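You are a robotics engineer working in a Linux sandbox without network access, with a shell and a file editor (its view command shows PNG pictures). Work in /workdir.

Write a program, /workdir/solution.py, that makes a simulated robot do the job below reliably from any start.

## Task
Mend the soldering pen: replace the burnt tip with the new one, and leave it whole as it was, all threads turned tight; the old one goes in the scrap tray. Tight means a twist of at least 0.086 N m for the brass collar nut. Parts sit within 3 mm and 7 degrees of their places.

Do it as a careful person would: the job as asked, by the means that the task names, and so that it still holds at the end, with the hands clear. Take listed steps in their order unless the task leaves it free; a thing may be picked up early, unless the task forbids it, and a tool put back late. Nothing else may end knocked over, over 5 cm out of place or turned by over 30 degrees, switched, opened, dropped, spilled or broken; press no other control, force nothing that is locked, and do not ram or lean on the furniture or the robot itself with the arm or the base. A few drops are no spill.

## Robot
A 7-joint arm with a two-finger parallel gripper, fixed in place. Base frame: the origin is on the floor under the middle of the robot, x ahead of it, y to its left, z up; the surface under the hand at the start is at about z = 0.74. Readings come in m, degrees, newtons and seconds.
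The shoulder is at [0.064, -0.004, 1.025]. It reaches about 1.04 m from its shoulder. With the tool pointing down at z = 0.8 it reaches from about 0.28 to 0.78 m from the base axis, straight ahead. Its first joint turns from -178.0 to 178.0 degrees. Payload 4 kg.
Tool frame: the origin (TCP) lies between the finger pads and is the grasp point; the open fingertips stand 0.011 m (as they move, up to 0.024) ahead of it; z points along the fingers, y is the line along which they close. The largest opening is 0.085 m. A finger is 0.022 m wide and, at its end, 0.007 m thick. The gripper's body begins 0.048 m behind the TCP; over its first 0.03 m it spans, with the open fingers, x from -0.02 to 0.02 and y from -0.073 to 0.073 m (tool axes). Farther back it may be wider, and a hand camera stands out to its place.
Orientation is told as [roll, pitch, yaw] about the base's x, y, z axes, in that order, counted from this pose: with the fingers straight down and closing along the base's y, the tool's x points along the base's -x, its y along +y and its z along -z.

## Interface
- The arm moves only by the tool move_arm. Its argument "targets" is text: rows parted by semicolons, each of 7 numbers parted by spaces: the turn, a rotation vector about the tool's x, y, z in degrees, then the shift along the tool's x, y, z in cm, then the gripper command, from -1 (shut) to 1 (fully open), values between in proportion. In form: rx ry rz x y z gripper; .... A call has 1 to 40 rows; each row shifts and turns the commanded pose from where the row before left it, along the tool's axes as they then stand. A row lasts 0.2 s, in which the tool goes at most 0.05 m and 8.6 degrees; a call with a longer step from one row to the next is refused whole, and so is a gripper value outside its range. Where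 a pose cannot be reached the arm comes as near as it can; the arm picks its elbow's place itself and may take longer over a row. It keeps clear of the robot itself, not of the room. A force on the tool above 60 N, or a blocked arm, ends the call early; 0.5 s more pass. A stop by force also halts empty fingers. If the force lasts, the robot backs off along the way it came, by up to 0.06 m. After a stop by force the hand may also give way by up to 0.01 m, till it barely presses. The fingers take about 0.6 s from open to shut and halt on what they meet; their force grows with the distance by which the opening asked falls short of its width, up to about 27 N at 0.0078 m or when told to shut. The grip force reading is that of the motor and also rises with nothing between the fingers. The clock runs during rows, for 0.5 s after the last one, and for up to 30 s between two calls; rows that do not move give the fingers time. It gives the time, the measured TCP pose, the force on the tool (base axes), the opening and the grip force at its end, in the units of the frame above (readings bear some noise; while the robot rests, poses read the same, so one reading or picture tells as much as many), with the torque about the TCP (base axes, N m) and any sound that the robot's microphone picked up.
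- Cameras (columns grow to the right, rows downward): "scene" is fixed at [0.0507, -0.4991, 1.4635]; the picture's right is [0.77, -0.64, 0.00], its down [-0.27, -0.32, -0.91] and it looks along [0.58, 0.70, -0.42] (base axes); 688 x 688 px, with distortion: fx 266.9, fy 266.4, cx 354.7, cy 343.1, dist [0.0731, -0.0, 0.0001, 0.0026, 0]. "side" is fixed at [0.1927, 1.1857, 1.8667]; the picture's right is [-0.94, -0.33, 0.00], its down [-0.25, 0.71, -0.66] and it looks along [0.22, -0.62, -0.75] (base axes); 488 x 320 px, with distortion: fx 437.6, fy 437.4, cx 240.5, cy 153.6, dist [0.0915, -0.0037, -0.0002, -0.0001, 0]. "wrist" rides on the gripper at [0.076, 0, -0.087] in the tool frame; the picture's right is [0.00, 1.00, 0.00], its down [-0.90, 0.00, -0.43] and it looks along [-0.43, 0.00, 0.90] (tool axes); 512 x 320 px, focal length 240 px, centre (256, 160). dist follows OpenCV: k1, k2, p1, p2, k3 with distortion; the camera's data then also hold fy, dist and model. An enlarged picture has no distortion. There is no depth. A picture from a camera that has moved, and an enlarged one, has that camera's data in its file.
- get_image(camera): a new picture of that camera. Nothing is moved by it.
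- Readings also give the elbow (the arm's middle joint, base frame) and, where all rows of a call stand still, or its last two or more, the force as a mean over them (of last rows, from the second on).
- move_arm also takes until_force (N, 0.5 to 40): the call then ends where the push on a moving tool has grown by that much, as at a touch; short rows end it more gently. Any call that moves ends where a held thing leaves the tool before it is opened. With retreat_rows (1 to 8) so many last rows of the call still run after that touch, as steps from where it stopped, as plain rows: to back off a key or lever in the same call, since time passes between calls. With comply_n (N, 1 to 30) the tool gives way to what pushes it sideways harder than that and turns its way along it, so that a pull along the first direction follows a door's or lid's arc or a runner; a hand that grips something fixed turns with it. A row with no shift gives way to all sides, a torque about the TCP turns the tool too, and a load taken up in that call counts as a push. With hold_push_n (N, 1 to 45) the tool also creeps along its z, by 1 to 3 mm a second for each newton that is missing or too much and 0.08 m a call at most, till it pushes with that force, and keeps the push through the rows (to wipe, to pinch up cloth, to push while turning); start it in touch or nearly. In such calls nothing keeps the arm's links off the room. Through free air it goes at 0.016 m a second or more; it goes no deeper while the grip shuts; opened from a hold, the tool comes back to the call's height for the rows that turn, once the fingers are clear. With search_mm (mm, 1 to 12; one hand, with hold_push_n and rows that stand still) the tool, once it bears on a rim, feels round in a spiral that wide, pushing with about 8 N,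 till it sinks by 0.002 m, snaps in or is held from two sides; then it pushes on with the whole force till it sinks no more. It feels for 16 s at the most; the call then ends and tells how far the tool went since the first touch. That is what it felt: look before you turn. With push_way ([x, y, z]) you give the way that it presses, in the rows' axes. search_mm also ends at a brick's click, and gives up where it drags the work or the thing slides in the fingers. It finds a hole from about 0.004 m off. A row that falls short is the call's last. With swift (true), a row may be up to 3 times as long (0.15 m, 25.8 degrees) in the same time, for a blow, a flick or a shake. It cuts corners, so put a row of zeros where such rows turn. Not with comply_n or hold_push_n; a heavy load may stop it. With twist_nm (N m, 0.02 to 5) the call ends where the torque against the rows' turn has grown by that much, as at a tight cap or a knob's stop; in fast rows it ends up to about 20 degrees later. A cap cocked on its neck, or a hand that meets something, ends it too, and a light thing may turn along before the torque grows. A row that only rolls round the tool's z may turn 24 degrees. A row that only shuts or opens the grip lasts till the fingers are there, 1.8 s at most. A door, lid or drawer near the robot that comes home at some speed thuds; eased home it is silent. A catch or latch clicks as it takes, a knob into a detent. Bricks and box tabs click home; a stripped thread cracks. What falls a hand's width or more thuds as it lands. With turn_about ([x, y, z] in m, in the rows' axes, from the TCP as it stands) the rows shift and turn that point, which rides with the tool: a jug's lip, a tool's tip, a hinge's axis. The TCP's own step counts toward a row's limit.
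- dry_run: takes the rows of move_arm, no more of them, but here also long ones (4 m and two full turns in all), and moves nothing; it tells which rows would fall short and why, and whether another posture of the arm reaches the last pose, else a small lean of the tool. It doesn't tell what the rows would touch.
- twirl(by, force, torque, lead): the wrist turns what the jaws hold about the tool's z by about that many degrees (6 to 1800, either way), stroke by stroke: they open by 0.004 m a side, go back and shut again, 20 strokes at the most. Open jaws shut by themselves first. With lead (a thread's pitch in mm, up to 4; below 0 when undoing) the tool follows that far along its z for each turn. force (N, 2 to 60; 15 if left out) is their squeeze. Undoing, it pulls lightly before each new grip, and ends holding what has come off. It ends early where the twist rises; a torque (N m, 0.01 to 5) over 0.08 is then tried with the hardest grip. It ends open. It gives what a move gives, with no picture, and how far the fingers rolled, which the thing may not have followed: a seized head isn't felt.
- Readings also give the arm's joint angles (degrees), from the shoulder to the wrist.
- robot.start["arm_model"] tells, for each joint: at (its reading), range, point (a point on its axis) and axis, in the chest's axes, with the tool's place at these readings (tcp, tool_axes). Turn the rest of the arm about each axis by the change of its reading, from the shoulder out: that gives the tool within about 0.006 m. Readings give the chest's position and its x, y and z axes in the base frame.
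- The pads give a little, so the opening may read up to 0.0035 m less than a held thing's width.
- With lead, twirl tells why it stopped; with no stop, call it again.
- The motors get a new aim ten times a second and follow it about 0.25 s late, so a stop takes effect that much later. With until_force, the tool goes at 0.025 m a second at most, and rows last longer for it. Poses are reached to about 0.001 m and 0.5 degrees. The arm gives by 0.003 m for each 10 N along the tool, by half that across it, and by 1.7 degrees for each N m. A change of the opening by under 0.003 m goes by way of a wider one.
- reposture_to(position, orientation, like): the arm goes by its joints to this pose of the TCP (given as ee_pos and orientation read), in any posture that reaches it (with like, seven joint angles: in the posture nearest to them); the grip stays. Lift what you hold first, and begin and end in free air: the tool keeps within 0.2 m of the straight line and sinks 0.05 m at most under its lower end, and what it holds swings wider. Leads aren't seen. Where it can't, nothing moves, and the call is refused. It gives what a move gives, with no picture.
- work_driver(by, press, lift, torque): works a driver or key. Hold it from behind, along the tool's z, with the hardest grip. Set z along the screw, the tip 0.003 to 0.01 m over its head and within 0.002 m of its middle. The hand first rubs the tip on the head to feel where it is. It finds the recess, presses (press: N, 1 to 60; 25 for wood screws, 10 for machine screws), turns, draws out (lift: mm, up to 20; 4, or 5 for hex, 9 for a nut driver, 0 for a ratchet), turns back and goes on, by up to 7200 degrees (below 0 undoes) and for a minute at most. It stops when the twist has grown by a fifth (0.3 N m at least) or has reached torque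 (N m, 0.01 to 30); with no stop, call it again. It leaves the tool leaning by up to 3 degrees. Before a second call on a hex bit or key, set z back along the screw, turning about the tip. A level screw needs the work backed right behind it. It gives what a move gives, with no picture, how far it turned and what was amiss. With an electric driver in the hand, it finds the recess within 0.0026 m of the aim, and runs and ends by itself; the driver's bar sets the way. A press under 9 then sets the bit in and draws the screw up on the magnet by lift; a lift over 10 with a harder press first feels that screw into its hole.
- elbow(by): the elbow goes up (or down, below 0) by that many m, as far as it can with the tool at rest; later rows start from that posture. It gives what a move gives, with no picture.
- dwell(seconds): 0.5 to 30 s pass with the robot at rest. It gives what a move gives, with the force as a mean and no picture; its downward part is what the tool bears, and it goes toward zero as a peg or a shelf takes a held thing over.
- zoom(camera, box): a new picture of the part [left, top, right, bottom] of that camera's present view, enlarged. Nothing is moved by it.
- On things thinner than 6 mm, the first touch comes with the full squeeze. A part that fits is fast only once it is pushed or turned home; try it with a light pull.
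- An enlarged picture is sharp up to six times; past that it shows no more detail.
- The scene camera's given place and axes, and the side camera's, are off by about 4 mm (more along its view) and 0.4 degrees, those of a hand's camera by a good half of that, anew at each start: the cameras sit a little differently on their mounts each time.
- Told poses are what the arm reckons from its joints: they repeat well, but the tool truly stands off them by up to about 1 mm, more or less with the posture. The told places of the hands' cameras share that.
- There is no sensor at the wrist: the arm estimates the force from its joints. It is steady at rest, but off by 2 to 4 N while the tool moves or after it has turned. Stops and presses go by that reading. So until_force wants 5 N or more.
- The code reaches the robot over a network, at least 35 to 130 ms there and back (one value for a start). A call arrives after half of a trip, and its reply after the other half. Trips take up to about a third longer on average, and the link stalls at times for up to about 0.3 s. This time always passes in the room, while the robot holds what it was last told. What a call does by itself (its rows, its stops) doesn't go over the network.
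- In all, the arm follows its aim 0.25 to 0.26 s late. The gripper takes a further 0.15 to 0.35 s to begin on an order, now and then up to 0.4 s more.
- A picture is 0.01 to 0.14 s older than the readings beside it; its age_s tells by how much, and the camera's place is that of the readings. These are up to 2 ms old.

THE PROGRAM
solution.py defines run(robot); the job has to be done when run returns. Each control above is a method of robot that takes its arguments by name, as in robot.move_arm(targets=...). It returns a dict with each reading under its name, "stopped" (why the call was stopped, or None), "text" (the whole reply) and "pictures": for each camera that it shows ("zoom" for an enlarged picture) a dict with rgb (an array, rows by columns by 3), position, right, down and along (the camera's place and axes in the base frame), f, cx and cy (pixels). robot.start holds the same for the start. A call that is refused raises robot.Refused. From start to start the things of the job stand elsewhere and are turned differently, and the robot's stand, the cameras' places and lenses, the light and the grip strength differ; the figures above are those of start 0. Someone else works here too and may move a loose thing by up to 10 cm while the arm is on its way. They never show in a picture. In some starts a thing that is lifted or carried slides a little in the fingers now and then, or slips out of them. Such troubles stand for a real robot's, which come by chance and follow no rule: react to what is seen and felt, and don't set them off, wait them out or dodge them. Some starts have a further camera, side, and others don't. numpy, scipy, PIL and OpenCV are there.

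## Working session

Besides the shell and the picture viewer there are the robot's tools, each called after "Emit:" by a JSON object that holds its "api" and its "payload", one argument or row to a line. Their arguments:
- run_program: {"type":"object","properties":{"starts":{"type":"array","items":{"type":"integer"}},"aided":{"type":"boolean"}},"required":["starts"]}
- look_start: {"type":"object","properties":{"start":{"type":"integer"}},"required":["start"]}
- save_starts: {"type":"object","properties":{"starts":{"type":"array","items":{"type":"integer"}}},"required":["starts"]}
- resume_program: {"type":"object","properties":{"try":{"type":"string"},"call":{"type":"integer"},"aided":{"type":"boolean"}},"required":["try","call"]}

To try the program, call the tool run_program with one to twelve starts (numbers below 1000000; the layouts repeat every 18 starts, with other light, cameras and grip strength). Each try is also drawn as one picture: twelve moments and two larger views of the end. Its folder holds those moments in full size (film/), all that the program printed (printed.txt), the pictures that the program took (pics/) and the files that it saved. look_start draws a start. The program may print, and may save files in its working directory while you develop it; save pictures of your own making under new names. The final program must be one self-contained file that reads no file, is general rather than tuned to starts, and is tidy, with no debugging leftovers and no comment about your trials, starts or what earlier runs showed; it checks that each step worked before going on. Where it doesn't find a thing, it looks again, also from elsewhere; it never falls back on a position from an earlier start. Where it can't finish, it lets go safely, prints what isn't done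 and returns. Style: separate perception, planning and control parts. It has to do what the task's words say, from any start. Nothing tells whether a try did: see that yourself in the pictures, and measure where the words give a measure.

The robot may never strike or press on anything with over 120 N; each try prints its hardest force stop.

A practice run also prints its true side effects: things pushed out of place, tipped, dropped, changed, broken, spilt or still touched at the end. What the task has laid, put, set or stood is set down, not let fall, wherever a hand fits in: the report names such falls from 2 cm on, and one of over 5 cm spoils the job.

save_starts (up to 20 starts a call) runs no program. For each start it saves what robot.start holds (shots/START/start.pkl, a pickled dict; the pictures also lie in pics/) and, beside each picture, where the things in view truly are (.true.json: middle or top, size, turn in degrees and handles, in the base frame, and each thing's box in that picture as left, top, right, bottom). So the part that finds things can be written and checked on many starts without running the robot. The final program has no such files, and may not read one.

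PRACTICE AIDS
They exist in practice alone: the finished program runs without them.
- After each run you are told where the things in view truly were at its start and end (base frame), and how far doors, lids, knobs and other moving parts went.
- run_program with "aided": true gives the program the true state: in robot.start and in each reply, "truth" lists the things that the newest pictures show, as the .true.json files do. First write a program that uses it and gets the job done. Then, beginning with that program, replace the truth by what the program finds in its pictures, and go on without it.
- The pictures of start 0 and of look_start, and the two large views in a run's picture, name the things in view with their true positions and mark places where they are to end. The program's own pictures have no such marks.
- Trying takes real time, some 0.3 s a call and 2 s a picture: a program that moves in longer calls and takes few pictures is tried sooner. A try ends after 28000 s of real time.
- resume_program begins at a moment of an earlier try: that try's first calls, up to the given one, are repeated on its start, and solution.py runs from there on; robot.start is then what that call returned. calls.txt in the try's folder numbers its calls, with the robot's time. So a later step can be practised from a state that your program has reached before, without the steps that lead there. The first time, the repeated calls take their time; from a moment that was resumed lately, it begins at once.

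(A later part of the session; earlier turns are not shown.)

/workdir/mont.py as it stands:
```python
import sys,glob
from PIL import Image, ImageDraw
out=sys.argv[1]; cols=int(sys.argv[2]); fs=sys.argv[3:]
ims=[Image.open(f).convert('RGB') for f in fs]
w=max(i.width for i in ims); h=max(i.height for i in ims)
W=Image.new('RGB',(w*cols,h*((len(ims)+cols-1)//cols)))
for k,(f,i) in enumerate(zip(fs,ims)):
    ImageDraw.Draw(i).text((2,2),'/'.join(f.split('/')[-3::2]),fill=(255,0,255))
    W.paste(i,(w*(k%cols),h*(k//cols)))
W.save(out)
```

View /workdir/m051.png

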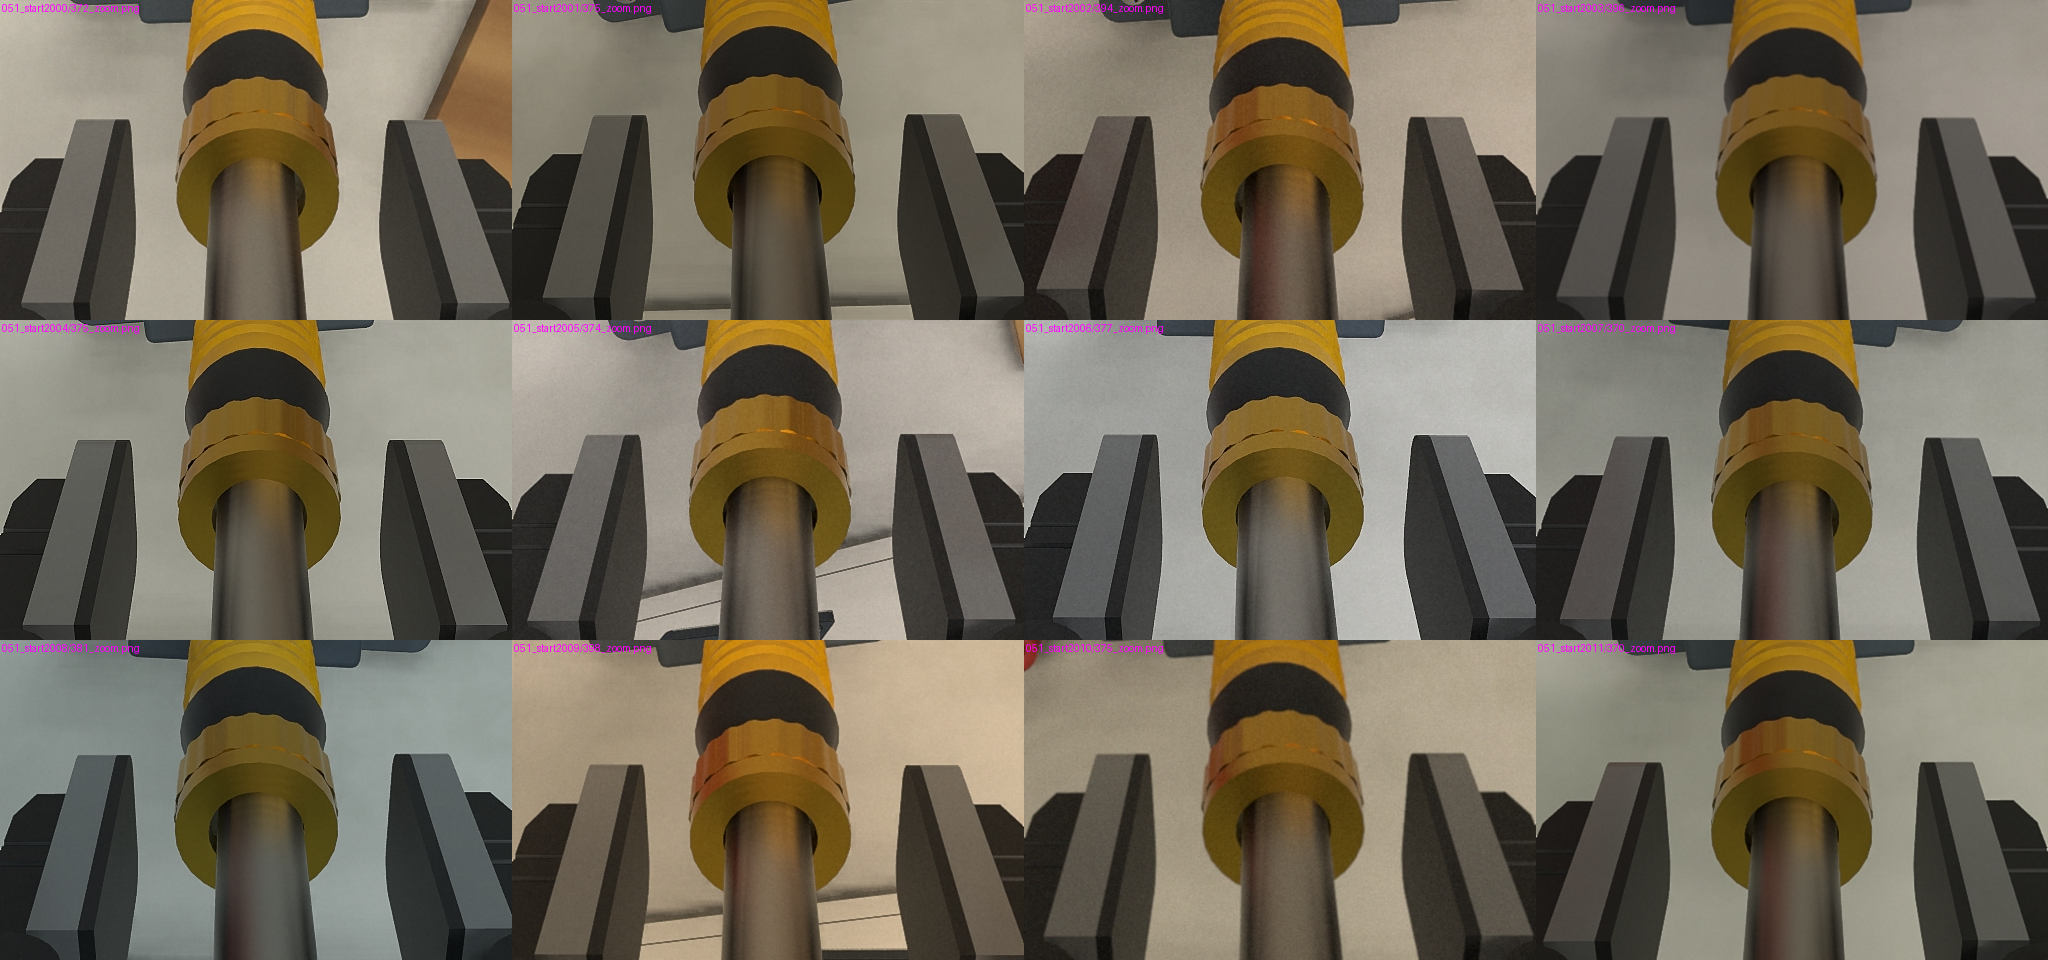

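Emit:
{"api": "run_program", "payload": {
  "starts": [2012,2013,2014,2015,2016,2017,2018,2019,2020,2021,2022,2023]
}}

```text
start 2012: the program ran to its end; ended at 504 s after 329 calls; force stops 0; side effects: none; picture: runs/052_start2012/film.png
truly, at the start (base frame, m): new tip middle [0.429, 0.544, 0.772], turned -103.0 degrees; steel barrel middle [0.55, 0.4, 0.902], turned -90.0 degrees; brass collar nut middle [0.55, 0.4, 0.875], turned -90.0 degrees; burnt tip middle [0.55, 0.4, 0.922], turned -90.0 degrees; scrap top [0.466, 0.292, 0.744], turned -124.0 degrees; scrap tray middle [0.466, 0.292, 0.749], turned -124.0 degrees; blue patch plug middle [0.432, 0.084, 0.746], turned 0.0 degrees; yellow patch plug middle [0.385, 0.074, 0.746], turned 0.0 degrees; wooden tip rest middle [0.497, 0.528, 0.751], turned -103.0 degrees
truly, at the end (base frame, m): new tip middle [0.55, 0.4, 0.922], turned -118.0 degrees; steel barrel middle [0.55, 0.4, 0.902], turned -69.0 degrees; brass collar nut middle [0.55, 0.4, 0.875], turned 63.0 degrees; burnt tip middle [0.456, 0.291, 0.748], turned -97.0 degrees; scrap top [0.466, 0.292, 0.744], turned -124.0 degrees; scrap tray middle [0.466, 0.292, 0.749], turned -124.0 degrees; wooden tip rest middle [0.497, 0.528, 0.751], turned -103.0 degrees; blue patch plug middle [0.432, 0.084, 0.746], turned 0.0 degrees; tip leaflet middle [0.773, 0.37, 0.873], turned -96.0 degrees; red patch plug middle [0.526, 0.087, 0.746], turned 0.0 degrees; yellow patch plug middle [0.385, 0.074, 0.746], turned 0.0 degrees

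start 2013: the program ran to its end; ended at 493 s after 332 calls; force stops 0; side effects: none; picture: runs/052_start2013/film.png
truly, at the start (base frame, m): new tip middle [0.347, 0.499, 0.772], turned -81.0 degrees; steel barrel middle [0.45, 0.4, 0.902], turned -90.0 degrees; brass collar nut middle [0.45, 0.4, 0.875], turned -90.0 degrees; scrap top [0.458, 0.283, 0.744], turned -70.0 degrees
truly, at the end (base frame, m): new tip middle [0.45, 0.4, 0.922], turned -99.0 degrees; steel barrel middle [0.45, 0.399, 0.902], turned -63.0 degrees; brass collar nut middle [0.45, 0.4, 0.875], turned 49.0 degrees; burnt tip middle [0.448, 0.279, 0.748], turned -103.0 degrees; scrap top [0.458, 0.283, 0.744], turned -70.0 degrees; scrap tray middle [0.458, 0.283, 0.749], turned -70.0 degrees; wooden tip rest middle [0.416, 0.51, 0.751], turned -81.0 degrees; blue patch plug middle [0.332, 0.084, 0.746], turned 0.0 degrees; red patch plug middle [0.426, 0.087, 0.746], turned 0.0 degrees; tip leaflet middle [0.694, 0.397, 0.873], turned -86.0 degrees; yellow patch plug middle [0.285, 0.074, 0.746], turned 0.0 degrees

start 2014: the program ran to its end; ended at 568 s after 377 calls; force stops 0; side effects: none; picture: runs/052_start2014/film.png
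truly, at the start (base frame, m): new tip middle [0.453, 0.428, 0.772], turned -105.0 degrees; steel barrel middle [0.6, 0.3, 0.902], turned -90.0 degrees; brass collar nut middle [0.6, 0.3, 0.875], turned -90.0 degrees; burnt tip middle [0.6, 0.3, 0.922], turned -90.0 degrees; scrap top [0.516, 0.176, 0.744], turned -118.0 degrees
truly, at the end (base frame, m): new tip middle [0.6, 0.3, 0.922], turned -120.0 degrees; steel barrel middle [0.6, 0.3, 0.902], turned -80.0 degrees; brass collar nut middle [0.6, 0.3, 0.875], turned 72.0 degrees; burnt tip middle [0.511, 0.187, 0.748], turned -138.0 degrees; scrap top [0.516, 0.176, 0.744], turned -118.0 degrees; scrap tray middle [0.516, 0.176, 0.749], turned -118.0 degrees; wooden tip rest middle [0.521, 0.41, 0.751], turned -105.0 degrees; blue patch plug middle [0.482, -0.016, 0.746], turned 0.0 degrees; yellow patch plug middle [0.435, -0.026, 0.746], turned 0.0 degrees; red patch plug middle [0.576, -0.013, 0.746], turned 0.0 degrees
Setback while trying to take off the barrel: the barrel slid down in the fingers.

start 2015: the program ran to its end; ended at 522 s after 355 calls; force stops 0; side effects: none; picture: runs/052_start2015/film.png
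truly, at the start (base frame, m): new tip middle [0.455, 0.42, 0.772], turned -109.0 degrees; steel barrel middle [0.45, 0.3, 0.902], turned -90.0 degrees; brass collar nut middle [0.45, 0.3, 0.875], turned -90.0 degrees; scrap top [0.452, 0.139, 0.744], turned -100.0 degrees; blue patch plug middle [0.332, -0.016, 0.746], turned 0.0 degrees; red patch plug middle [0.426, -0.013, 0.746], turned 0.0 degrees; yellow patch plug middle [0.285, -0.026, 0.746], turned 0.0 degrees; white patch plug middle [0.379, -0.166, 0.744], turned 0.0 degrees; blue patch lead middle [0.332, -0.185, 0.743]; red patch lead middle [0.426, -0.185, 0.743]; black patch plug middle [0.473, -0.163, 0.746], turned 0.0 degrees; scrap tray middle [0.452, 0.139, 0.749], turned -100.0 degrees
truly, at the end (base frame, m): new tip middle [0.45, 0.3, 0.922], turned -110.0 degrees; steel barrel middle [0.45, 0.301, 0.902], turned -71.0 degrees; brass collar nut middle [0.45, 0.3, 0.875], turned 40.0 degrees; burnt tip middle [0.446, 0.136, 0.748], turned -100.0 degrees; scrap top [0.452, 0.14, 0.744], turned -100.0 degrees; scrap tray middle [0.452, 0.14, 0.749], turned -100.0 degrees; wooden tip rest middle [0.521, 0.398, 0.751], turned -110.0 degrees; blue patch plug middle [0.332, -0.016, 0.746], turned 0.0 degrees; red patch plug middle [0.426, -0.013, 0.746], turned 0.0 degrees

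start 2016: the program ran to its end; ended at 489 s after 333 calls; force stops 0; side effects: none; picture: runs/052_start2016/film.png
truly, at the start (base frame, m): new tip middle [0.461, 0.588, 0.772], turned -84.0 degrees; steel barrel middle [0.5, 0.45, 0.902], turned -90.0 degrees; brass collar nut middle [0.5, 0.45, 0.875], turned -90.0 degrees; scrap top [0.395, 0.442, 0.744], turned -178.0 degrees; blue patch plug middle [0.382, 0.134, 0.746], turned 0.0 degrees; yellow patch plug middle [0.335, 0.124, 0.746], turned 0.0 degrees; scrap tray middle [0.395, 0.442, 0.749], turned -178.0 degrees
truly, at the end (base frame, m): new tip middle [0.5, 0.45, 0.922], turned -94.0 degrees; steel barrel middle [0.5, 0.449, 0.902], turned -64.0 degrees; brass collar nut middle [0.5, 0.45, 0.875], turned 52.0 degrees; burnt tip middle [0.386, 0.437, 0.748], turned -73.0 degrees; scrap top [0.395, 0.442, 0.744], turned -178.0 degrees; scrap tray middle [0.395, 0.442, 0.749], turned -178.0 degrees; blue patch plug middle [0.382, 0.134, 0.746], turned 0.0 degrees; red patch plug middle [0.476, 0.137, 0.746], turned 0.0 degrees; yellow patch plug middle [0.335, 0.124, 0.746], turned 0.0 degrees; wooden tip rest middle [0.531, 0.595, 0.751], turned -84.0 degrees

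start 2017: the program ran to its end; ended at 516 s after 331 calls; force stops 0; side effects: none; picture: runs/052_start2017/film.png
truly, at the start (base frame, m): new tip middle [0.308, 0.626, 0.772], turned -100.0 degrees; steel barrel middle [0.45, 0.45, 0.902], turned -90.0 degrees; brass collar nut middle [0.45, 0.45, 0.875], turned -90.0 degrees; burnt tip middle [0.45, 0.45, 0.922], turned -90.0 degrees; scrap top [0.416, 0.284, 0.744], turned -115.0 degrees; scrap tray middle [0.416, 0.284, 0.749], turned -115.0 degrees; red patch plug middle [0.426, 0.137, 0.746], turned 0.0 degrees; blue patch plug middle [0.332, 0.134, 0.746], turned 0.0 degrees; yellow patch plug middle [0.285, 0.124, 0.746], turned 0.0 degrees; white patch plug middle [0.379, -0.016, 0.744], turned 0.0 degrees; black patch plug middle [0.473, -0.013, 0.746], turned 0.0 degrees; red patch lead middle [0.426, -0.035, 0.743]
truly, at the end (base frame, m): new tip middle [0.45, 0.45, 0.922], turned -116.0 degrees; steel barrel middle [0.45, 0.45, 0.902], turned -62.0 degrees; brass collar nut middle [0.45, 0.45, 0.875], turned 53.0 degrees; burnt tip middle [0.407, 0.281, 0.748], turned -87.0 degrees; scrap top [0.416, 0.284, 0.744], turned -115.0 degrees; scrap tray middle [0.416, 0.284, 0.749], turned -115.0 degrees; blue patch plug middle [0.332, 0.134, 0.746], turned 0.0 degrees; red patch plug middle [0.426, 0.137, 0.746], turned 0.0 degrees; yellow patch plug middle [0.285, 0.124, 0.746], turned 0.0 degrees; wooden tip rest middle [0.377, 0.613, 0.751], turned -100.0 degrees; tip leaflet middle [0.711, 0.438, 0.873], turned -93.0 degrees

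start 2018: the program ran to its end; ended at 485 s after 331 calls; force stops 0; side effects: none; picture: runs/052_start2018/film.png
truly, at the start (base frame, m): new tip middle [0.504, 0.52, 0.772], turned -109.0 degrees; steel barrel middle [0.55, 0.4, 0.902], turned -90.0 degrees; brass collar nut middle [0.55, 0.4, 0.875], turned -90.0 degrees; scrap top [0.513, 0.235, 0.744], turned -126.0 degrees
truly, at the end (base frame, m): new tip middle [0.55, 0.4, 0.922], turned -118.0 degrees; steel barrel middle [0.55, 0.4, 0.902], turned -68.0 degrees; brass collar nut middle [0.55, 0.4, 0.875], turned 20.0 degrees; burnt tip middle [0.503, 0.238, 0.748], turned -103.0 degrees; scrap top [0.513, 0.235, 0.744], turned -126.0 degrees; scrap tray middle [0.513, 0.235, 0.749], turned -126.0 degrees; wooden tip rest middle [0.57, 0.497, 0.751], turned -109.0 degrees; blue patch plug middle [0.432, 0.084, 0.746], turned 0.0 degrees; red patch plug middle [0.526, 0.087, 0.746], turned 0.0 degrees; yellow patch plug middle [0.385, 0.074, 0.746], turned 0.0 degrees

start 2019: the program ran to its end; ended at 489 s after 341 calls; force stops 0; side effects: none; picture: runs/052_start2019/film.png
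truly, at the start (base frame, m): new tip middle [0.382, 0.323, 0.772], turned -67.0 degrees; steel barrel middle [0.5, 0.25, 0.902], turned -90.0 degrees; brass collar nut middle [0.5, 0.25, 0.875], turned -90.0 degrees; scrap top [0.476, 0.098, 0.744], turned -99.0 degrees; scrap tray middle [0.476, 0.098, 0.749], turned -99.0 degrees; blue patch plug middle [0.382, -0.066, 0.746], turned 0.0 degrees; yellow patch plug middle [0.335, -0.076, 0.746], turned 0.0 degrees; red patch plug middle [0.476, -0.063, 0.746], turned 0.0 degrees
truly, at the end (base frame, m): new tip middle [0.5, 0.25, 0.922], turned -80.0 degrees; steel barrel middle [0.5, 0.25, 0.902], turned -76.0 degrees; brass collar nut middle [0.5, 0.25, 0.875], turned 91.0 degrees; burnt tip middle [0.478, 0.106, 0.748], turned -129.0 degrees; scrap top [0.476, 0.098, 0.744], turned -99.0 degrees; scrap tray middle [0.476, 0.098, 0.749], turned -99.0 degrees; wooden tip rest middle [0.446, 0.35, 0.751], turned -67.0 degrees; tip leaflet middle [0.74, 0.229, 0.873], turned -100.0 degrees; blue patch plug middle [0.382, -0.066, 0.746], turned 0.0 degrees; red patch plug middle [0.476, -0.063, 0.746], turned 0.0 degrees

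start 2020: the program ran to its end; ended at 514 s after 330 calls; force stops 0; side effects: none; picture: runs/052_start2020/film.png
truly, at the start (base frame, m): new tip middle [0.352, 0.4, 0.772], turned -80.0 degrees; steel barrel middle [0.45, 0.3, 0.902], turned -90.0 degrees; brass collar nut middle [0.45, 0.3, 0.875], turned -90.0 degrees; burnt tip middle [0.45, 0.3, 0.922], turned -90.0 degrees; scrap top [0.369, 0.194, 0.744], turned -107.0 degrees; blue patch plug middle [0.332, -0.016, 0.746], turned 0.0 degrees; red patch plug middle [0.426, -0.013, 0.746], turned 0.0 degrees; yellow patch plug middle [0.285, -0.026, 0.746], turned 0.0 degrees
truly, at the end (base frame, m): new tip middle [0.45, 0.3, 0.922], turned -49.0 degrees; steel barrel middle [0.45, 0.3, 0.902], turned -72.0 degrees; brass collar nut middle [0.45, 0.3, 0.875], turned 136.0 degrees; burnt tip middle [0.36, 0.189, 0.748], turned -98.0 degrees; scrap top [0.369, 0.194, 0.744], turned -107.0 degrees; scrap tray middle [0.369, 0.194, 0.749], turned -107.0 degrees; wooden tip rest middle [0.421, 0.411, 0.751], turned -80.0 degrees; blue patch plug middle [0.332, -0.016, 0.746], turned 0.0 degrees; red patch plug middle [0.426, -0.013, 0.746], turned 0.0 degrees

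start 2021: the program ran to its end; ended at 479 s after 334 calls; force stops 0; side effects: none; picture: runs/052_start2021/film.png
truly, at the start (base frame, m): new tip middle [0.34, 0.476, 0.772], turned -119.0 degrees; steel barrel middle [0.45, 0.3, 0.902], turned -90.0 degrees; brass collar nut middle [0.45, 0.3, 0.875], turned -90.0 degrees; burnt tip middle [0.45, 0.3, 0.922], turned -90.0 degrees; scrap top [0.396, 0.116, 0.744], turned -57.0 degrees; scrap tray middle [0.396, 0.116, 0.749], turned -57.0 degrees; wooden tip rest middle [0.401, 0.442, 0.751], turned -119.0 degrees; red patch plug middle [0.426, -0.013, 0.746], turned 0.0 degrees; blue patch plug middle [0.332, -0.016, 0.746], turned 0.0 degrees; tip leaflet middle [0.749, 0.294, 0.873], turned -81.0 degrees; yellow patch plug middle [0.285, -0.026, 0.746], turned 0.0 degrees
truly, at the end (base frame, m): new tip middle [0.45, 0.299, 0.922], turned -142.0 degrees; steel barrel middle [0.45, 0.299, 0.902], turned -73.0 degrees; brass collar nut middle [0.45, 0.3, 0.875], turned 31.0 degrees; burnt tip middle [0.388, 0.117, 0.748], turned -106.0 degrees; scrap top [0.396, 0.116, 0.744], turned -57.0 degrees; scrap tray middle [0.396, 0.116, 0.749], turned -57.0 degrees; wooden tip rest middle [0.401, 0.442, 0.751], turned -119.0 degrees; blue patch plug middle [0.332, -0.016, 0.746], turned 0.0 degrees; red patch plug middle [0.426, -0.013, 0.746], turned 0.0 degrees

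start 2022: the program ran to its end; ended at 527 s after 328 calls; force stops 0; side effects: none; picture: runs/052_start2022/film.png
truly, at the start (base frame, m): new tip middle [0.465, 0.458, 0.772], turned -71.0 degrees; steel barrel middle [0.6, 0.4, 0.902], turned -90.0 degrees; brass collar nut middle [0.6, 0.4, 0.875], turned -90.0 degrees; scrap top [0.582, 0.227, 0.744], turned -71.0 degrees; yellow patch plug middle [0.435, 0.074, 0.746], turned 0.0 degrees; blue patch plug middle [0.482, 0.084, 0.746], turned 0.0 degrees
truly, at the end (base frame, m): new tip middle [0.6, 0.4, 0.922], turned -76.0 degrees; steel barrel middle [0.6, 0.4, 0.902], turned -72.0 degrees; brass collar nut middle [0.6, 0.4, 0.875], turned 72.0 degrees; burnt tip middle [0.573, 0.234, 0.748], turned -113.0 degrees; scrap top [0.582, 0.227, 0.744], turned -71.0 degrees; scrap tray middle [0.582, 0.227, 0.749], turned -71.0 degrees; wooden tip rest middle [0.531, 0.48, 0.751], turned -71.0 degrees; blue patch plug middle [0.482, 0.084, 0.746], turned 0.0 degrees; yellow patch plug middle [0.435, 0.074, 0.746], turned 0.0 degrees; red patch plug middle [0.576, 0.087, 0.746], turned 0.0 degrees

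start 2023: the program ran to its end; ended at 490 s after 330 calls; force stops 0; side effects: none; picture: runs/052_start2023/film.png
truly, at the start (base frame, m): new tip middle [0.452, 0.327, 0.772], turned -87.0 degrees; steel barrel middle [0.55, 0.25, 0.902], turned -90.0 degrees; brass collar nut middle [0.55, 0.25, 0.875], turned -90.0 degrees; burnt tip middle [0.55, 0.25, 0.922], turned -90.0 degrees; scrap top [0.535, 0.078, 0.744], turned -97.0 degrees; wooden tip rest middle [0.522, 0.331, 0.751], turned -87.0 degrees
truly, at the end (base frame, m): new tip middle [0.55, 0.25, 0.922], turned -92.0 degrees; steel barrel middle [0.551, 0.25, 0.902], turned -84.0 degrees; brass collar nut middle [0.55, 0.25, 0.875], turned -2.0 degrees; burnt tip middle [0.533, 0.083, 0.748], turned -124.0 degrees; scrap top [0.535, 0.078, 0.744], turned -97.0 degrees; wooden tip rest middle [0.522, 0.331, 0.751], turned -87.0 degrees; scrap tray middle [0.535, 0.078, 0.749], turned -97.0 degrees; tip leaflet middle [0.766, 0.213, 0.873], turned -86.0 degrees; blue patch plug middle [0.432, -0.066, 0.746], turned 0.0 degrees
```

Emit:
{"api": "run_program", "payload": {
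  "starts": [7351,18422,53907,120664,245113,333338,471290,508777,640051,777216,861945,999983]
}}

```text
start 7351: the program ran to its end; ended at 500 s after 328 calls; force stops 0; side effects: none; picture: runs/053_start7351/film.png
truly, at the start (base frame, m): new tip middle [0.452, 0.327, 0.772], turned -87.0 degrees; steel barrel middle [0.55, 0.25, 0.902], turned -90.0 degrees; brass collar nut middle [0.55, 0.25, 0.875], turned -90.0 degrees; scrap top [0.535, 0.078, 0.744], turned -97.0 degrees
truly, at the end (base frame, m): new tip middle [0.55, 0.25, 0.922], turned -98.0 degrees; steel barrel middle [0.55, 0.25, 0.902], turned -80.0 degrees; brass collar nut middle [0.55, 0.25, 0.875], turned 24.0 degrees; burnt tip middle [0.528, 0.086, 0.748], turned -123.0 degrees; scrap top [0.535, 0.079, 0.744], turned -97.0 degrees; wooden tip rest middle [0.522, 0.33, 0.751], turned -87.0 degrees; scrap tray middle [0.535, 0.079, 0.749], turned -97.0 degrees; tip leaflet middle [0.766, 0.213, 0.873], turned -86.0 degrees; blue patch plug middle [0.432, -0.066, 0.746], turned 0.0 degrees

start 18422: the program ran to its end; ended at 657 s after 411 calls; force stops 0; side effects: none; picture: runs/053_start18422/film.png
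truly, at the start (base frame, m): new tip middle [0.38, 0.578, 0.772], turned -111.0 degrees; steel barrel middle [0.5, 0.4, 0.902], turned -90.0 degrees; brass collar nut middle [0.5, 0.4, 0.875], turned -90.0 degrees; scrap top [0.494, 0.228, 0.744], turned -75.0 degrees
truly, at the end (base frame, m): new tip middle [0.5, 0.399, 0.922], turned -127.0 degrees; steel barrel middle [0.5, 0.4, 0.902], turned -68.0 degrees; brass collar nut middle [0.5, 0.4, 0.875], turned 44.0 degrees; burnt tip middle [0.489, 0.231, 0.748], turned 67.0 degrees; scrap top [0.494, 0.226, 0.744], turned -75.0 degrees; scrap tray middle [0.494, 0.226, 0.749], turned -75.0 degrees; blue patch plug middle [0.382, 0.084, 0.746], turned 0.0 degrees; wooden tip rest middle [0.446, 0.552, 0.751], turned -111.0 degrees; red patch plug middle [0.476, 0.087, 0.746], turned 0.0 degrees; yellow patch plug middle [0.335, 0.074, 0.746], turned 0.0 degrees
Setback while trying to put the burnt tip in the scrap tray: the part slipped out of the fingers.

start 53907: the program ran to its end; ended at 539 s after 354 calls; force stops 0; side effects: none; picture: runs/053_start53907/film.png
truly, at the start (base frame, m): new tip middle [0.347, 0.499, 0.772], turned -81.0 degrees; steel barrel middle [0.45, 0.4, 0.902], turned -90.0 degrees; brass collar nut middle [0.45, 0.4, 0.875], turned -90.0 degrees; burnt tip middle [0.45, 0.4, 0.922], turned -90.0 degrees; scrap top [0.458, 0.283, 0.744], turned -70.0 degrees; scrap tray middle [0.458, 0.283, 0.749], turned -70.0 degrees; blue patch plug middle [0.332, 0.084, 0.746], turned 0.0 degrees; red patch plug middle [0.426, 0.087, 0.746], turned 0.0 degrees; yellow patch plug middle [0.285, 0.074, 0.746], turned 0.0 degrees
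truly, at the end (base frame, m): new tip middle [0.45, 0.4, 0.922], turned -93.0 degrees; steel barrel middle [0.45, 0.4, 0.902], turned -64.0 degrees; brass collar nut middle [0.45, 0.4, 0.875], turned 100.0 degrees; burnt tip middle [0.451, 0.278, 0.748], turned -96.0 degrees; scrap top [0.458, 0.283, 0.744], turned -70.0 degrees; scrap tray middle [0.458, 0.283, 0.749], turned -70.0 degrees; wooden tip rest middle [0.416, 0.51, 0.751], turned -81.0 degrees; blue patch plug middle [0.332, 0.084, 0.746], turned 0.0 degrees; red patch plug middle [0.426, 0.087, 0.746], turned 0.0 degrees; tip leaflet middle [0.694, 0.397, 0.873], turned -86.0 degrees; yellow patch plug middle [0.285, 0.074, 0.746], turned 0.0 degrees

start 120664: the program ran to its end; ended at 522 s after 363 calls; force stops 0; side effects: none; picture: runs/053_start120664/film.png
truly, at the start (base frame, m): new tip middle [0.375, 0.536, 0.772], turned -79.0 degrees; steel barrel middle [0.45, 0.4, 0.902], turned -90.0 degrees; brass collar nut middle [0.45, 0.4, 0.875], turned -90.0 degrees; scrap top [0.348, 0.272, 0.744], turned -90.0 degrees; scrap tray middle [0.348, 0.272, 0.749], turned -90.0 degrees
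truly, at the end (base frame, m): new tip middle [0.45, 0.399, 0.922], turned -96.0 degrees; steel barrel middle [0.45, 0.399, 0.902], turned -64.0 degrees; brass collar nut middle [0.45, 0.4, 0.875], turned -51.0 degrees; burnt tip middle [0.34, 0.264, 0.748], turned -83.0 degrees; scrap top [0.348, 0.271, 0.744], turned -90.0 degrees; scrap tray middle [0.348, 0.271, 0.749], turned -90.0 degrees; blue patch plug middle [0.332, 0.084, 0.746], turned 0.0 degrees; tip leaflet middle [0.693, 0.359, 0.873], turned -92.0 degrees; red patch plug middle [0.426, 0.087, 0.746], turned 0.0 degrees; wooden tip rest middle [0.443, 0.55, 0.751], turned -79.0 degrees; yellow patch plug middle [0.285, 0.074, 0.746], turned 0.0 degrees

start 245113: the program ran to its end; ended at 522 s after 340 calls; force stops 0; side effects: none; picture: runs/053_start245113/film.png
truly, at the start (base frame, m): new tip middle [0.452, 0.327, 0.772], turned -87.0 degrees; steel barrel middle [0.55, 0.25, 0.902], turned -90.0 degrees; brass collar nut middle [0.55, 0.25, 0.875], turned -90.0 degrees; scrap top [0.535, 0.078, 0.744], turned -97.0 degrees
truly, at the end (base frame, m): new tip middle [0.55, 0.25, 0.922], turned -98.0 degrees; steel barrel middle [0.55, 0.25, 0.902], turned -45.0 degrees; brass collar nut middle [0.55, 0.25, 0.875], turned 146.0 degrees; burnt tip middle [0.528, 0.087, 0.748], turned -125.0 degrees; scrap top [0.535, 0.08, 0.744], turned -97.0 degrees; wooden tip rest middle [0.522, 0.33, 0.751], turned -87.0 degrees; scrap tray middle [0.535, 0.08, 0.749], turned -97.0 degrees; tip leaflet middle [0.766, 0.213, 0.873], turned -86.0 degrees; blue patch plug middle [0.432, -0.066, 0.746], turned 0.0 degrees

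start 333338: the program ran to its end; ended at 517 s after 333 calls; force stops 0; side effects: none; picture: runs/053_start333338/film.png
truly, at the start (base frame, m): new tip middle [0.429, 0.544, 0.772], turned -103.0 degrees; steel barrel middle [0.55, 0.4, 0.902], turned -90.0 degrees; brass collar nut middle [0.55, 0.4, 0.875], turned -90.0 degrees; scrap top [0.466, 0.292, 0.744], turned -124.0 degrees
truly, at the end (base frame, m): new tip middle [0.55, 0.4, 0.922], turned -118.0 degrees; steel barrel middle [0.55, 0.401, 0.902], turned -68.0 degrees; brass collar nut middle [0.55, 0.4, 0.875], turned -39.0 degrees; burnt tip middle [0.457, 0.294, 0.748], turned -97.0 degrees; scrap top [0.466, 0.292, 0.744], turned -124.0 degrees; scrap tray middle [0.466, 0.292, 0.749], turned -124.0 degrees; wooden tip rest middle [0.497, 0.528, 0.751], turned -103.0 degrees; blue patch plug middle [0.432, 0.084, 0.746], turned 0.0 degrees; tip leaflet middle [0.773, 0.37, 0.873], turned -96.0 degrees; red patch plug middle [0.526, 0.087, 0.746], turned 0.0 degrees; yellow patch plug middle [0.385, 0.074, 0.746], turned 0.0 degrees

start 471290: the program ran to its end; ended at 497 s after 332 calls; force stops 0; side effects: none; picture: runs/053_start471290/film.png
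truly, at the start (base frame, m): new tip middle [0.429, 0.544, 0.772], turned -103.0 degrees; steel barrel middle [0.55, 0.4, 0.902], turned -90.0 degrees; brass collar nut middle [0.55, 0.4, 0.875], turned -90.0 degrees; scrap top [0.466, 0.292, 0.744], turned -124.0 degrees
truly, at the end (base frame, m): new tip middle [0.55, 0.4, 0.922], turned -116.0 degrees; steel barrel middle [0.55, 0.4, 0.902], turned -70.0 degrees; brass collar nut middle [0.55, 0.4, 0.875], turned 11.0 degrees; burnt tip middle [0.453, 0.299, 0.748], turned -97.0 degrees; scrap top [0.466, 0.292, 0.744], turned -124.0 degrees; scrap tray middle [0.466, 0.292, 0.749], turned -124.0 degrees; wooden tip rest middle [0.497, 0.528, 0.751], turned -103.0 degrees; blue patch plug middle [0.432, 0.084, 0.746], turned 0.0 degrees; tip leaflet middle [0.773, 0.37, 0.873], turned -96.0 degrees; red patch plug middle [0.526, 0.087, 0.746], turned 0.0 degrees; yellow patch plug middle [0.385, 0.074, 0.746], turned 0.0 degrees

start 508777: the program ran to its end; ended at 494 s after 325 calls; force stops 0; side effects: none; picture: runs/053_start508777/film.png
truly, at the start (base frame, m): new tip middle [0.452, 0.327, 0.772], turned -87.0 degrees; steel barrel middle [0.55, 0.25, 0.902], turned -90.0 degrees; brass collar nut middle [0.55, 0.25, 0.875], turned -90.0 degrees; burnt tip middle [0.55, 0.25, 0.922], turned -90.0 degrees; scrap top [0.535, 0.078, 0.744], turned -97.0 degrees; yellow patch plug middle [0.385, -0.076, 0.746], turned 0.0 degrees; blue patch plug middle [0.432, -0.066, 0.746], turned 0.0 degrees; blue patch lead middle [0.432, -0.235, 0.743]; white patch plug middle [0.479, -0.216, 0.744], turned 0.0 degrees
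truly, at the end (base frame, m): new tip middle [0.55, 0.25, 0.922], turned -96.0 degrees; steel barrel middle [0.55, 0.25, 0.902], turned -81.0 degrees; brass collar nut middle [0.55, 0.25, 0.875], turned -59.0 degrees; burnt tip middle [0.534, 0.087, 0.748], turned -125.0 degrees; scrap top [0.535, 0.079, 0.744], turned -97.0 degrees; wooden tip rest middle [0.522, 0.33, 0.751], turned -86.0 degrees; scrap tray middle [0.535, 0.079, 0.749], turned -97.0 degrees; tip leaflet middle [0.766, 0.213, 0.873], turned -86.0 degrees; blue patch plug middle [0.432, -0.066, 0.746], turned 0.0 degrees

start 640051: the program ran to its end; ended at 520 s after 343 calls; force stops 0; side effects: none; picture: runs/053_start640051/film.png
truly, at the start (base frame, m): new tip middle [0.452, 0.327, 0.772], turned -87.0 degrees; steel barrel middle [0.55, 0.25, 0.902], turned -90.0 degrees; brass collar nut middle [0.55, 0.25, 0.875], turned -90.0 degrees; scrap top [0.535, 0.078, 0.744], turned -97.0 degrees
truly, at the end (base frame, m): new tip middle [0.55, 0.25, 0.922], turned -93.0 degrees; steel barrel middle [0.55, 0.249, 0.902], turned -82.0 degrees; brass collar nut middle [0.55, 0.25, 0.875], turned 47.0 degrees; burnt tip middle [0.531, 0.085, 0.748], turned -130.0 degrees; scrap top [0.534, 0.077, 0.744], turned -97.0 degrees; wooden tip rest middle [0.522, 0.331, 0.751], turned -87.0 degrees; scrap tray middle [0.534, 0.077, 0.749], turned -97.0 degrees; tip leaflet middle [0.766, 0.213, 0.873], turned -86.0 degrees; blue patch plug middle [0.432, -0.066, 0.746], turned 0.0 degrees

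start 777216: the program ran to its end; ended at 508 s after 355 calls; force stops 0; side effects: none; picture: runs/053_start777216/film.png
truly, at the start (base frame, m): new tip middle [0.396, 0.461, 0.772], turned -87.0 degrees; steel barrel middle [0.45, 0.3, 0.902], turned -90.0 degrees; brass collar nut middle [0.45, 0.3, 0.875], turned -90.0 degrees; scrap top [0.439, 0.167, 0.744], turned -68.0 degrees
truly, at the end (base frame, m): new tip middle [0.45, 0.3, 0.922], turned -104.0 degrees; steel barrel middle [0.45, 0.3, 0.902], turned -71.0 degrees; brass collar nut middle [0.45, 0.3, 0.875], turned 76.0 degrees; burnt tip middle [0.44, 0.171, 0.748], turned -115.0 degrees; scrap top [0.439, 0.167, 0.744], turned -68.0 degrees; scrap tray middle [0.439, 0.167, 0.749], turned -68.0 degrees; wooden tip rest middle [0.466, 0.464, 0.751], turned -87.0 degrees; blue patch plug middle [0.332, -0.016, 0.746], turned 0.0 degrees; tip leaflet middle [0.709, 0.261, 0.873], turned -97.0 degrees; red patch plug middle [0.426, -0.013, 0.746], turned 0.0 degrees

start 861945: the program ran to its end; ended at 503 s after 330 calls; force stops 0; side effects: none; picture: runs/053_start861945/film.png
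truly, at the start (base frame, m): new tip middle [0.347, 0.499, 0.772], turned -81.0 degrees; steel barrel middle [0.45, 0.4, 0.902], turned -90.0 degrees; brass collar nut middle [0.45, 0.4, 0.875], turned -90.0 degrees; burnt tip middle [0.45, 0.4, 0.922], turned -90.0 degrees; scrap top [0.457, 0.283, 0.744], turned -70.0 degrees
truly, at the end (base frame, m): new tip middle [0.45, 0.4, 0.922], turned -93.0 degrees; steel barrel middle [0.45, 0.4, 0.902], turned -64.0 degrees; brass collar nut middle [0.45, 0.4, 0.875], turned 27.0 degrees; burnt tip middle [0.45, 0.282, 0.748], turned -101.0 degrees; scrap top [0.458, 0.283, 0.744], turned -70.0 degrees; scrap tray middle [0.458, 0.283, 0.749], turned -70.0 degrees; wooden tip rest middle [0.416, 0.51, 0.751], turned -81.0 degrees; blue patch plug middle [0.332, 0.084, 0.746], turned 0.0 degrees; red patch plug middle [0.426, 0.087, 0.746], turned 0.0 degrees; tip leaflet middle [0.693, 0.397, 0.873], turned -86.0 degrees; yellow patch plug middle [0.285, 0.074, 0.746], turned 0.0 degrees

start 999983: the program ran to its end; ended at 501 s after 333 calls; force stops 0; side effects: none; picture: runs/053_start999983/film.png
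truly, at the start (base frame, m): new tip middle [0.441, 0.479, 0.772], turned -100.0 degrees; steel barrel middle [0.6, 0.35, 0.902], turned -90.0 degrees; brass collar nut middle [0.6, 0.35, 0.875], turned -90.0 degrees; burnt tip middle [0.6, 0.35, 0.922], turned -90.0 degrees; scrap top [0.584, 0.224, 0.744], turned -127.0 degrees; yellow patch plug middle [0.435, 0.024, 0.746], turned 0.0 degrees; blue patch plug middle [0.482, 0.034, 0.746], turned 0.0 degrees; red patch plug middle [0.576, 0.037, 0.746], turned 0.0 degrees; white patch plug middle [0.529, -0.116, 0.744], turned 0.0 degrees; blue patch lead middle [0.482, -0.135, 0.743]
truly, at the end (base frame, m): new tip middle [0.601, 0.35, 0.922], turned -122.0 degrees; steel barrel middle [0.601, 0.35, 0.902], turned -75.0 degrees; brass collar nut middle [0.6, 0.35, 0.875], turned -41.0 degrees; burnt tip middle [0.575, 0.227, 0.748], turned -108.0 degrees; scrap top [0.584, 0.224, 0.744], turned -127.0 degrees; scrap tray middle [0.584, 0.224, 0.749], turned -127.0 degrees; wooden tip rest middle [0.51, 0.466, 0.751], turned -100.0 degrees; blue patch plug middle [0.482, 0.034, 0.746], turned 0.0 degrees; yellow patch plug middle [0.435, 0.024, 0.746], turned 0.0 degrees; tip leaflet middle [0.825, 0.348, 0.873], turned -89.0 degrees; red patch plug middle [0.576, 0.037, 0.746], turned 0.0 degrees
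```

```bash
cd /workdir && cmp solution.py runs/053_start18422/solution.py && cmp solution.py runs/051_start2000/solution.py && echo same; tail -3 solution.py; grep -c . runs/05[123]*/printed.txt | grep -v ':0'; ls runs/053_start18422/pics/*.png | sed -n 22,41p | xargs python3 mont.py m053.png 5; python3 -c "
from PIL import Image
i=Image.open('m053.png'); i.resize((1800,int(i.height*1800/i.width))).save('m053.png')"
```

```text
same
        print("Not done:", "; ".join(name for name, _ in steps))
    with suppress(Setback):
        job.withdraw()
runs/052_start2014/printed.txt:1
runs/053_start18422/printed.txt:1
```

View /workdir/m053.png

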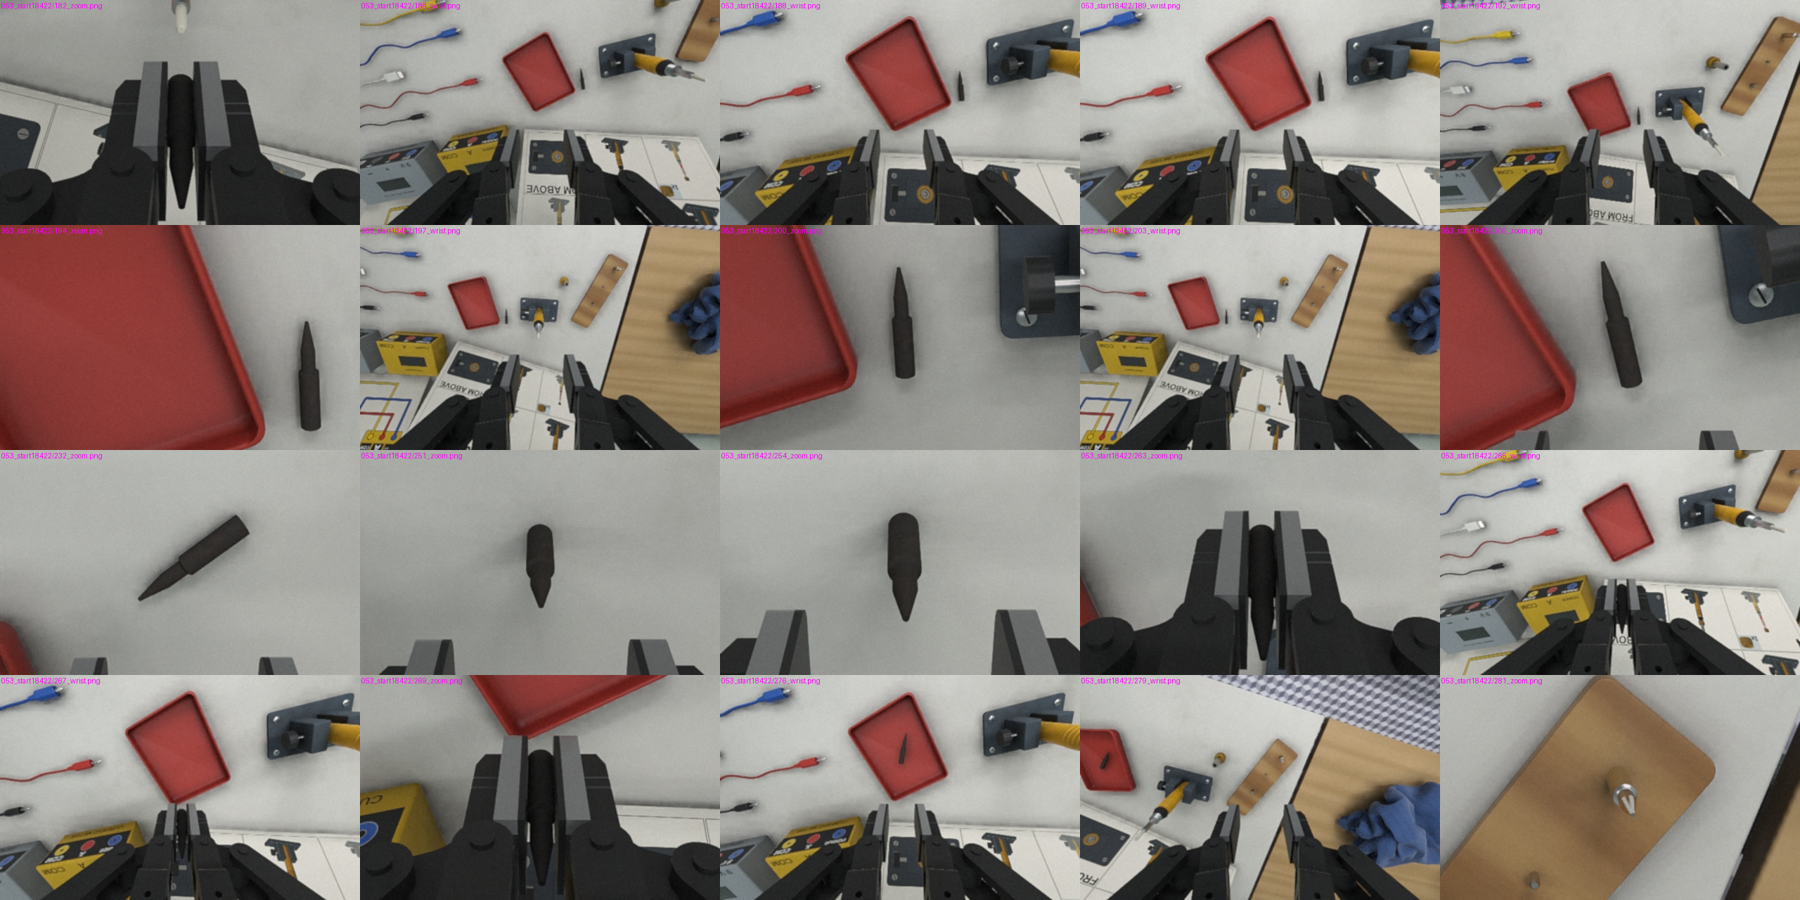

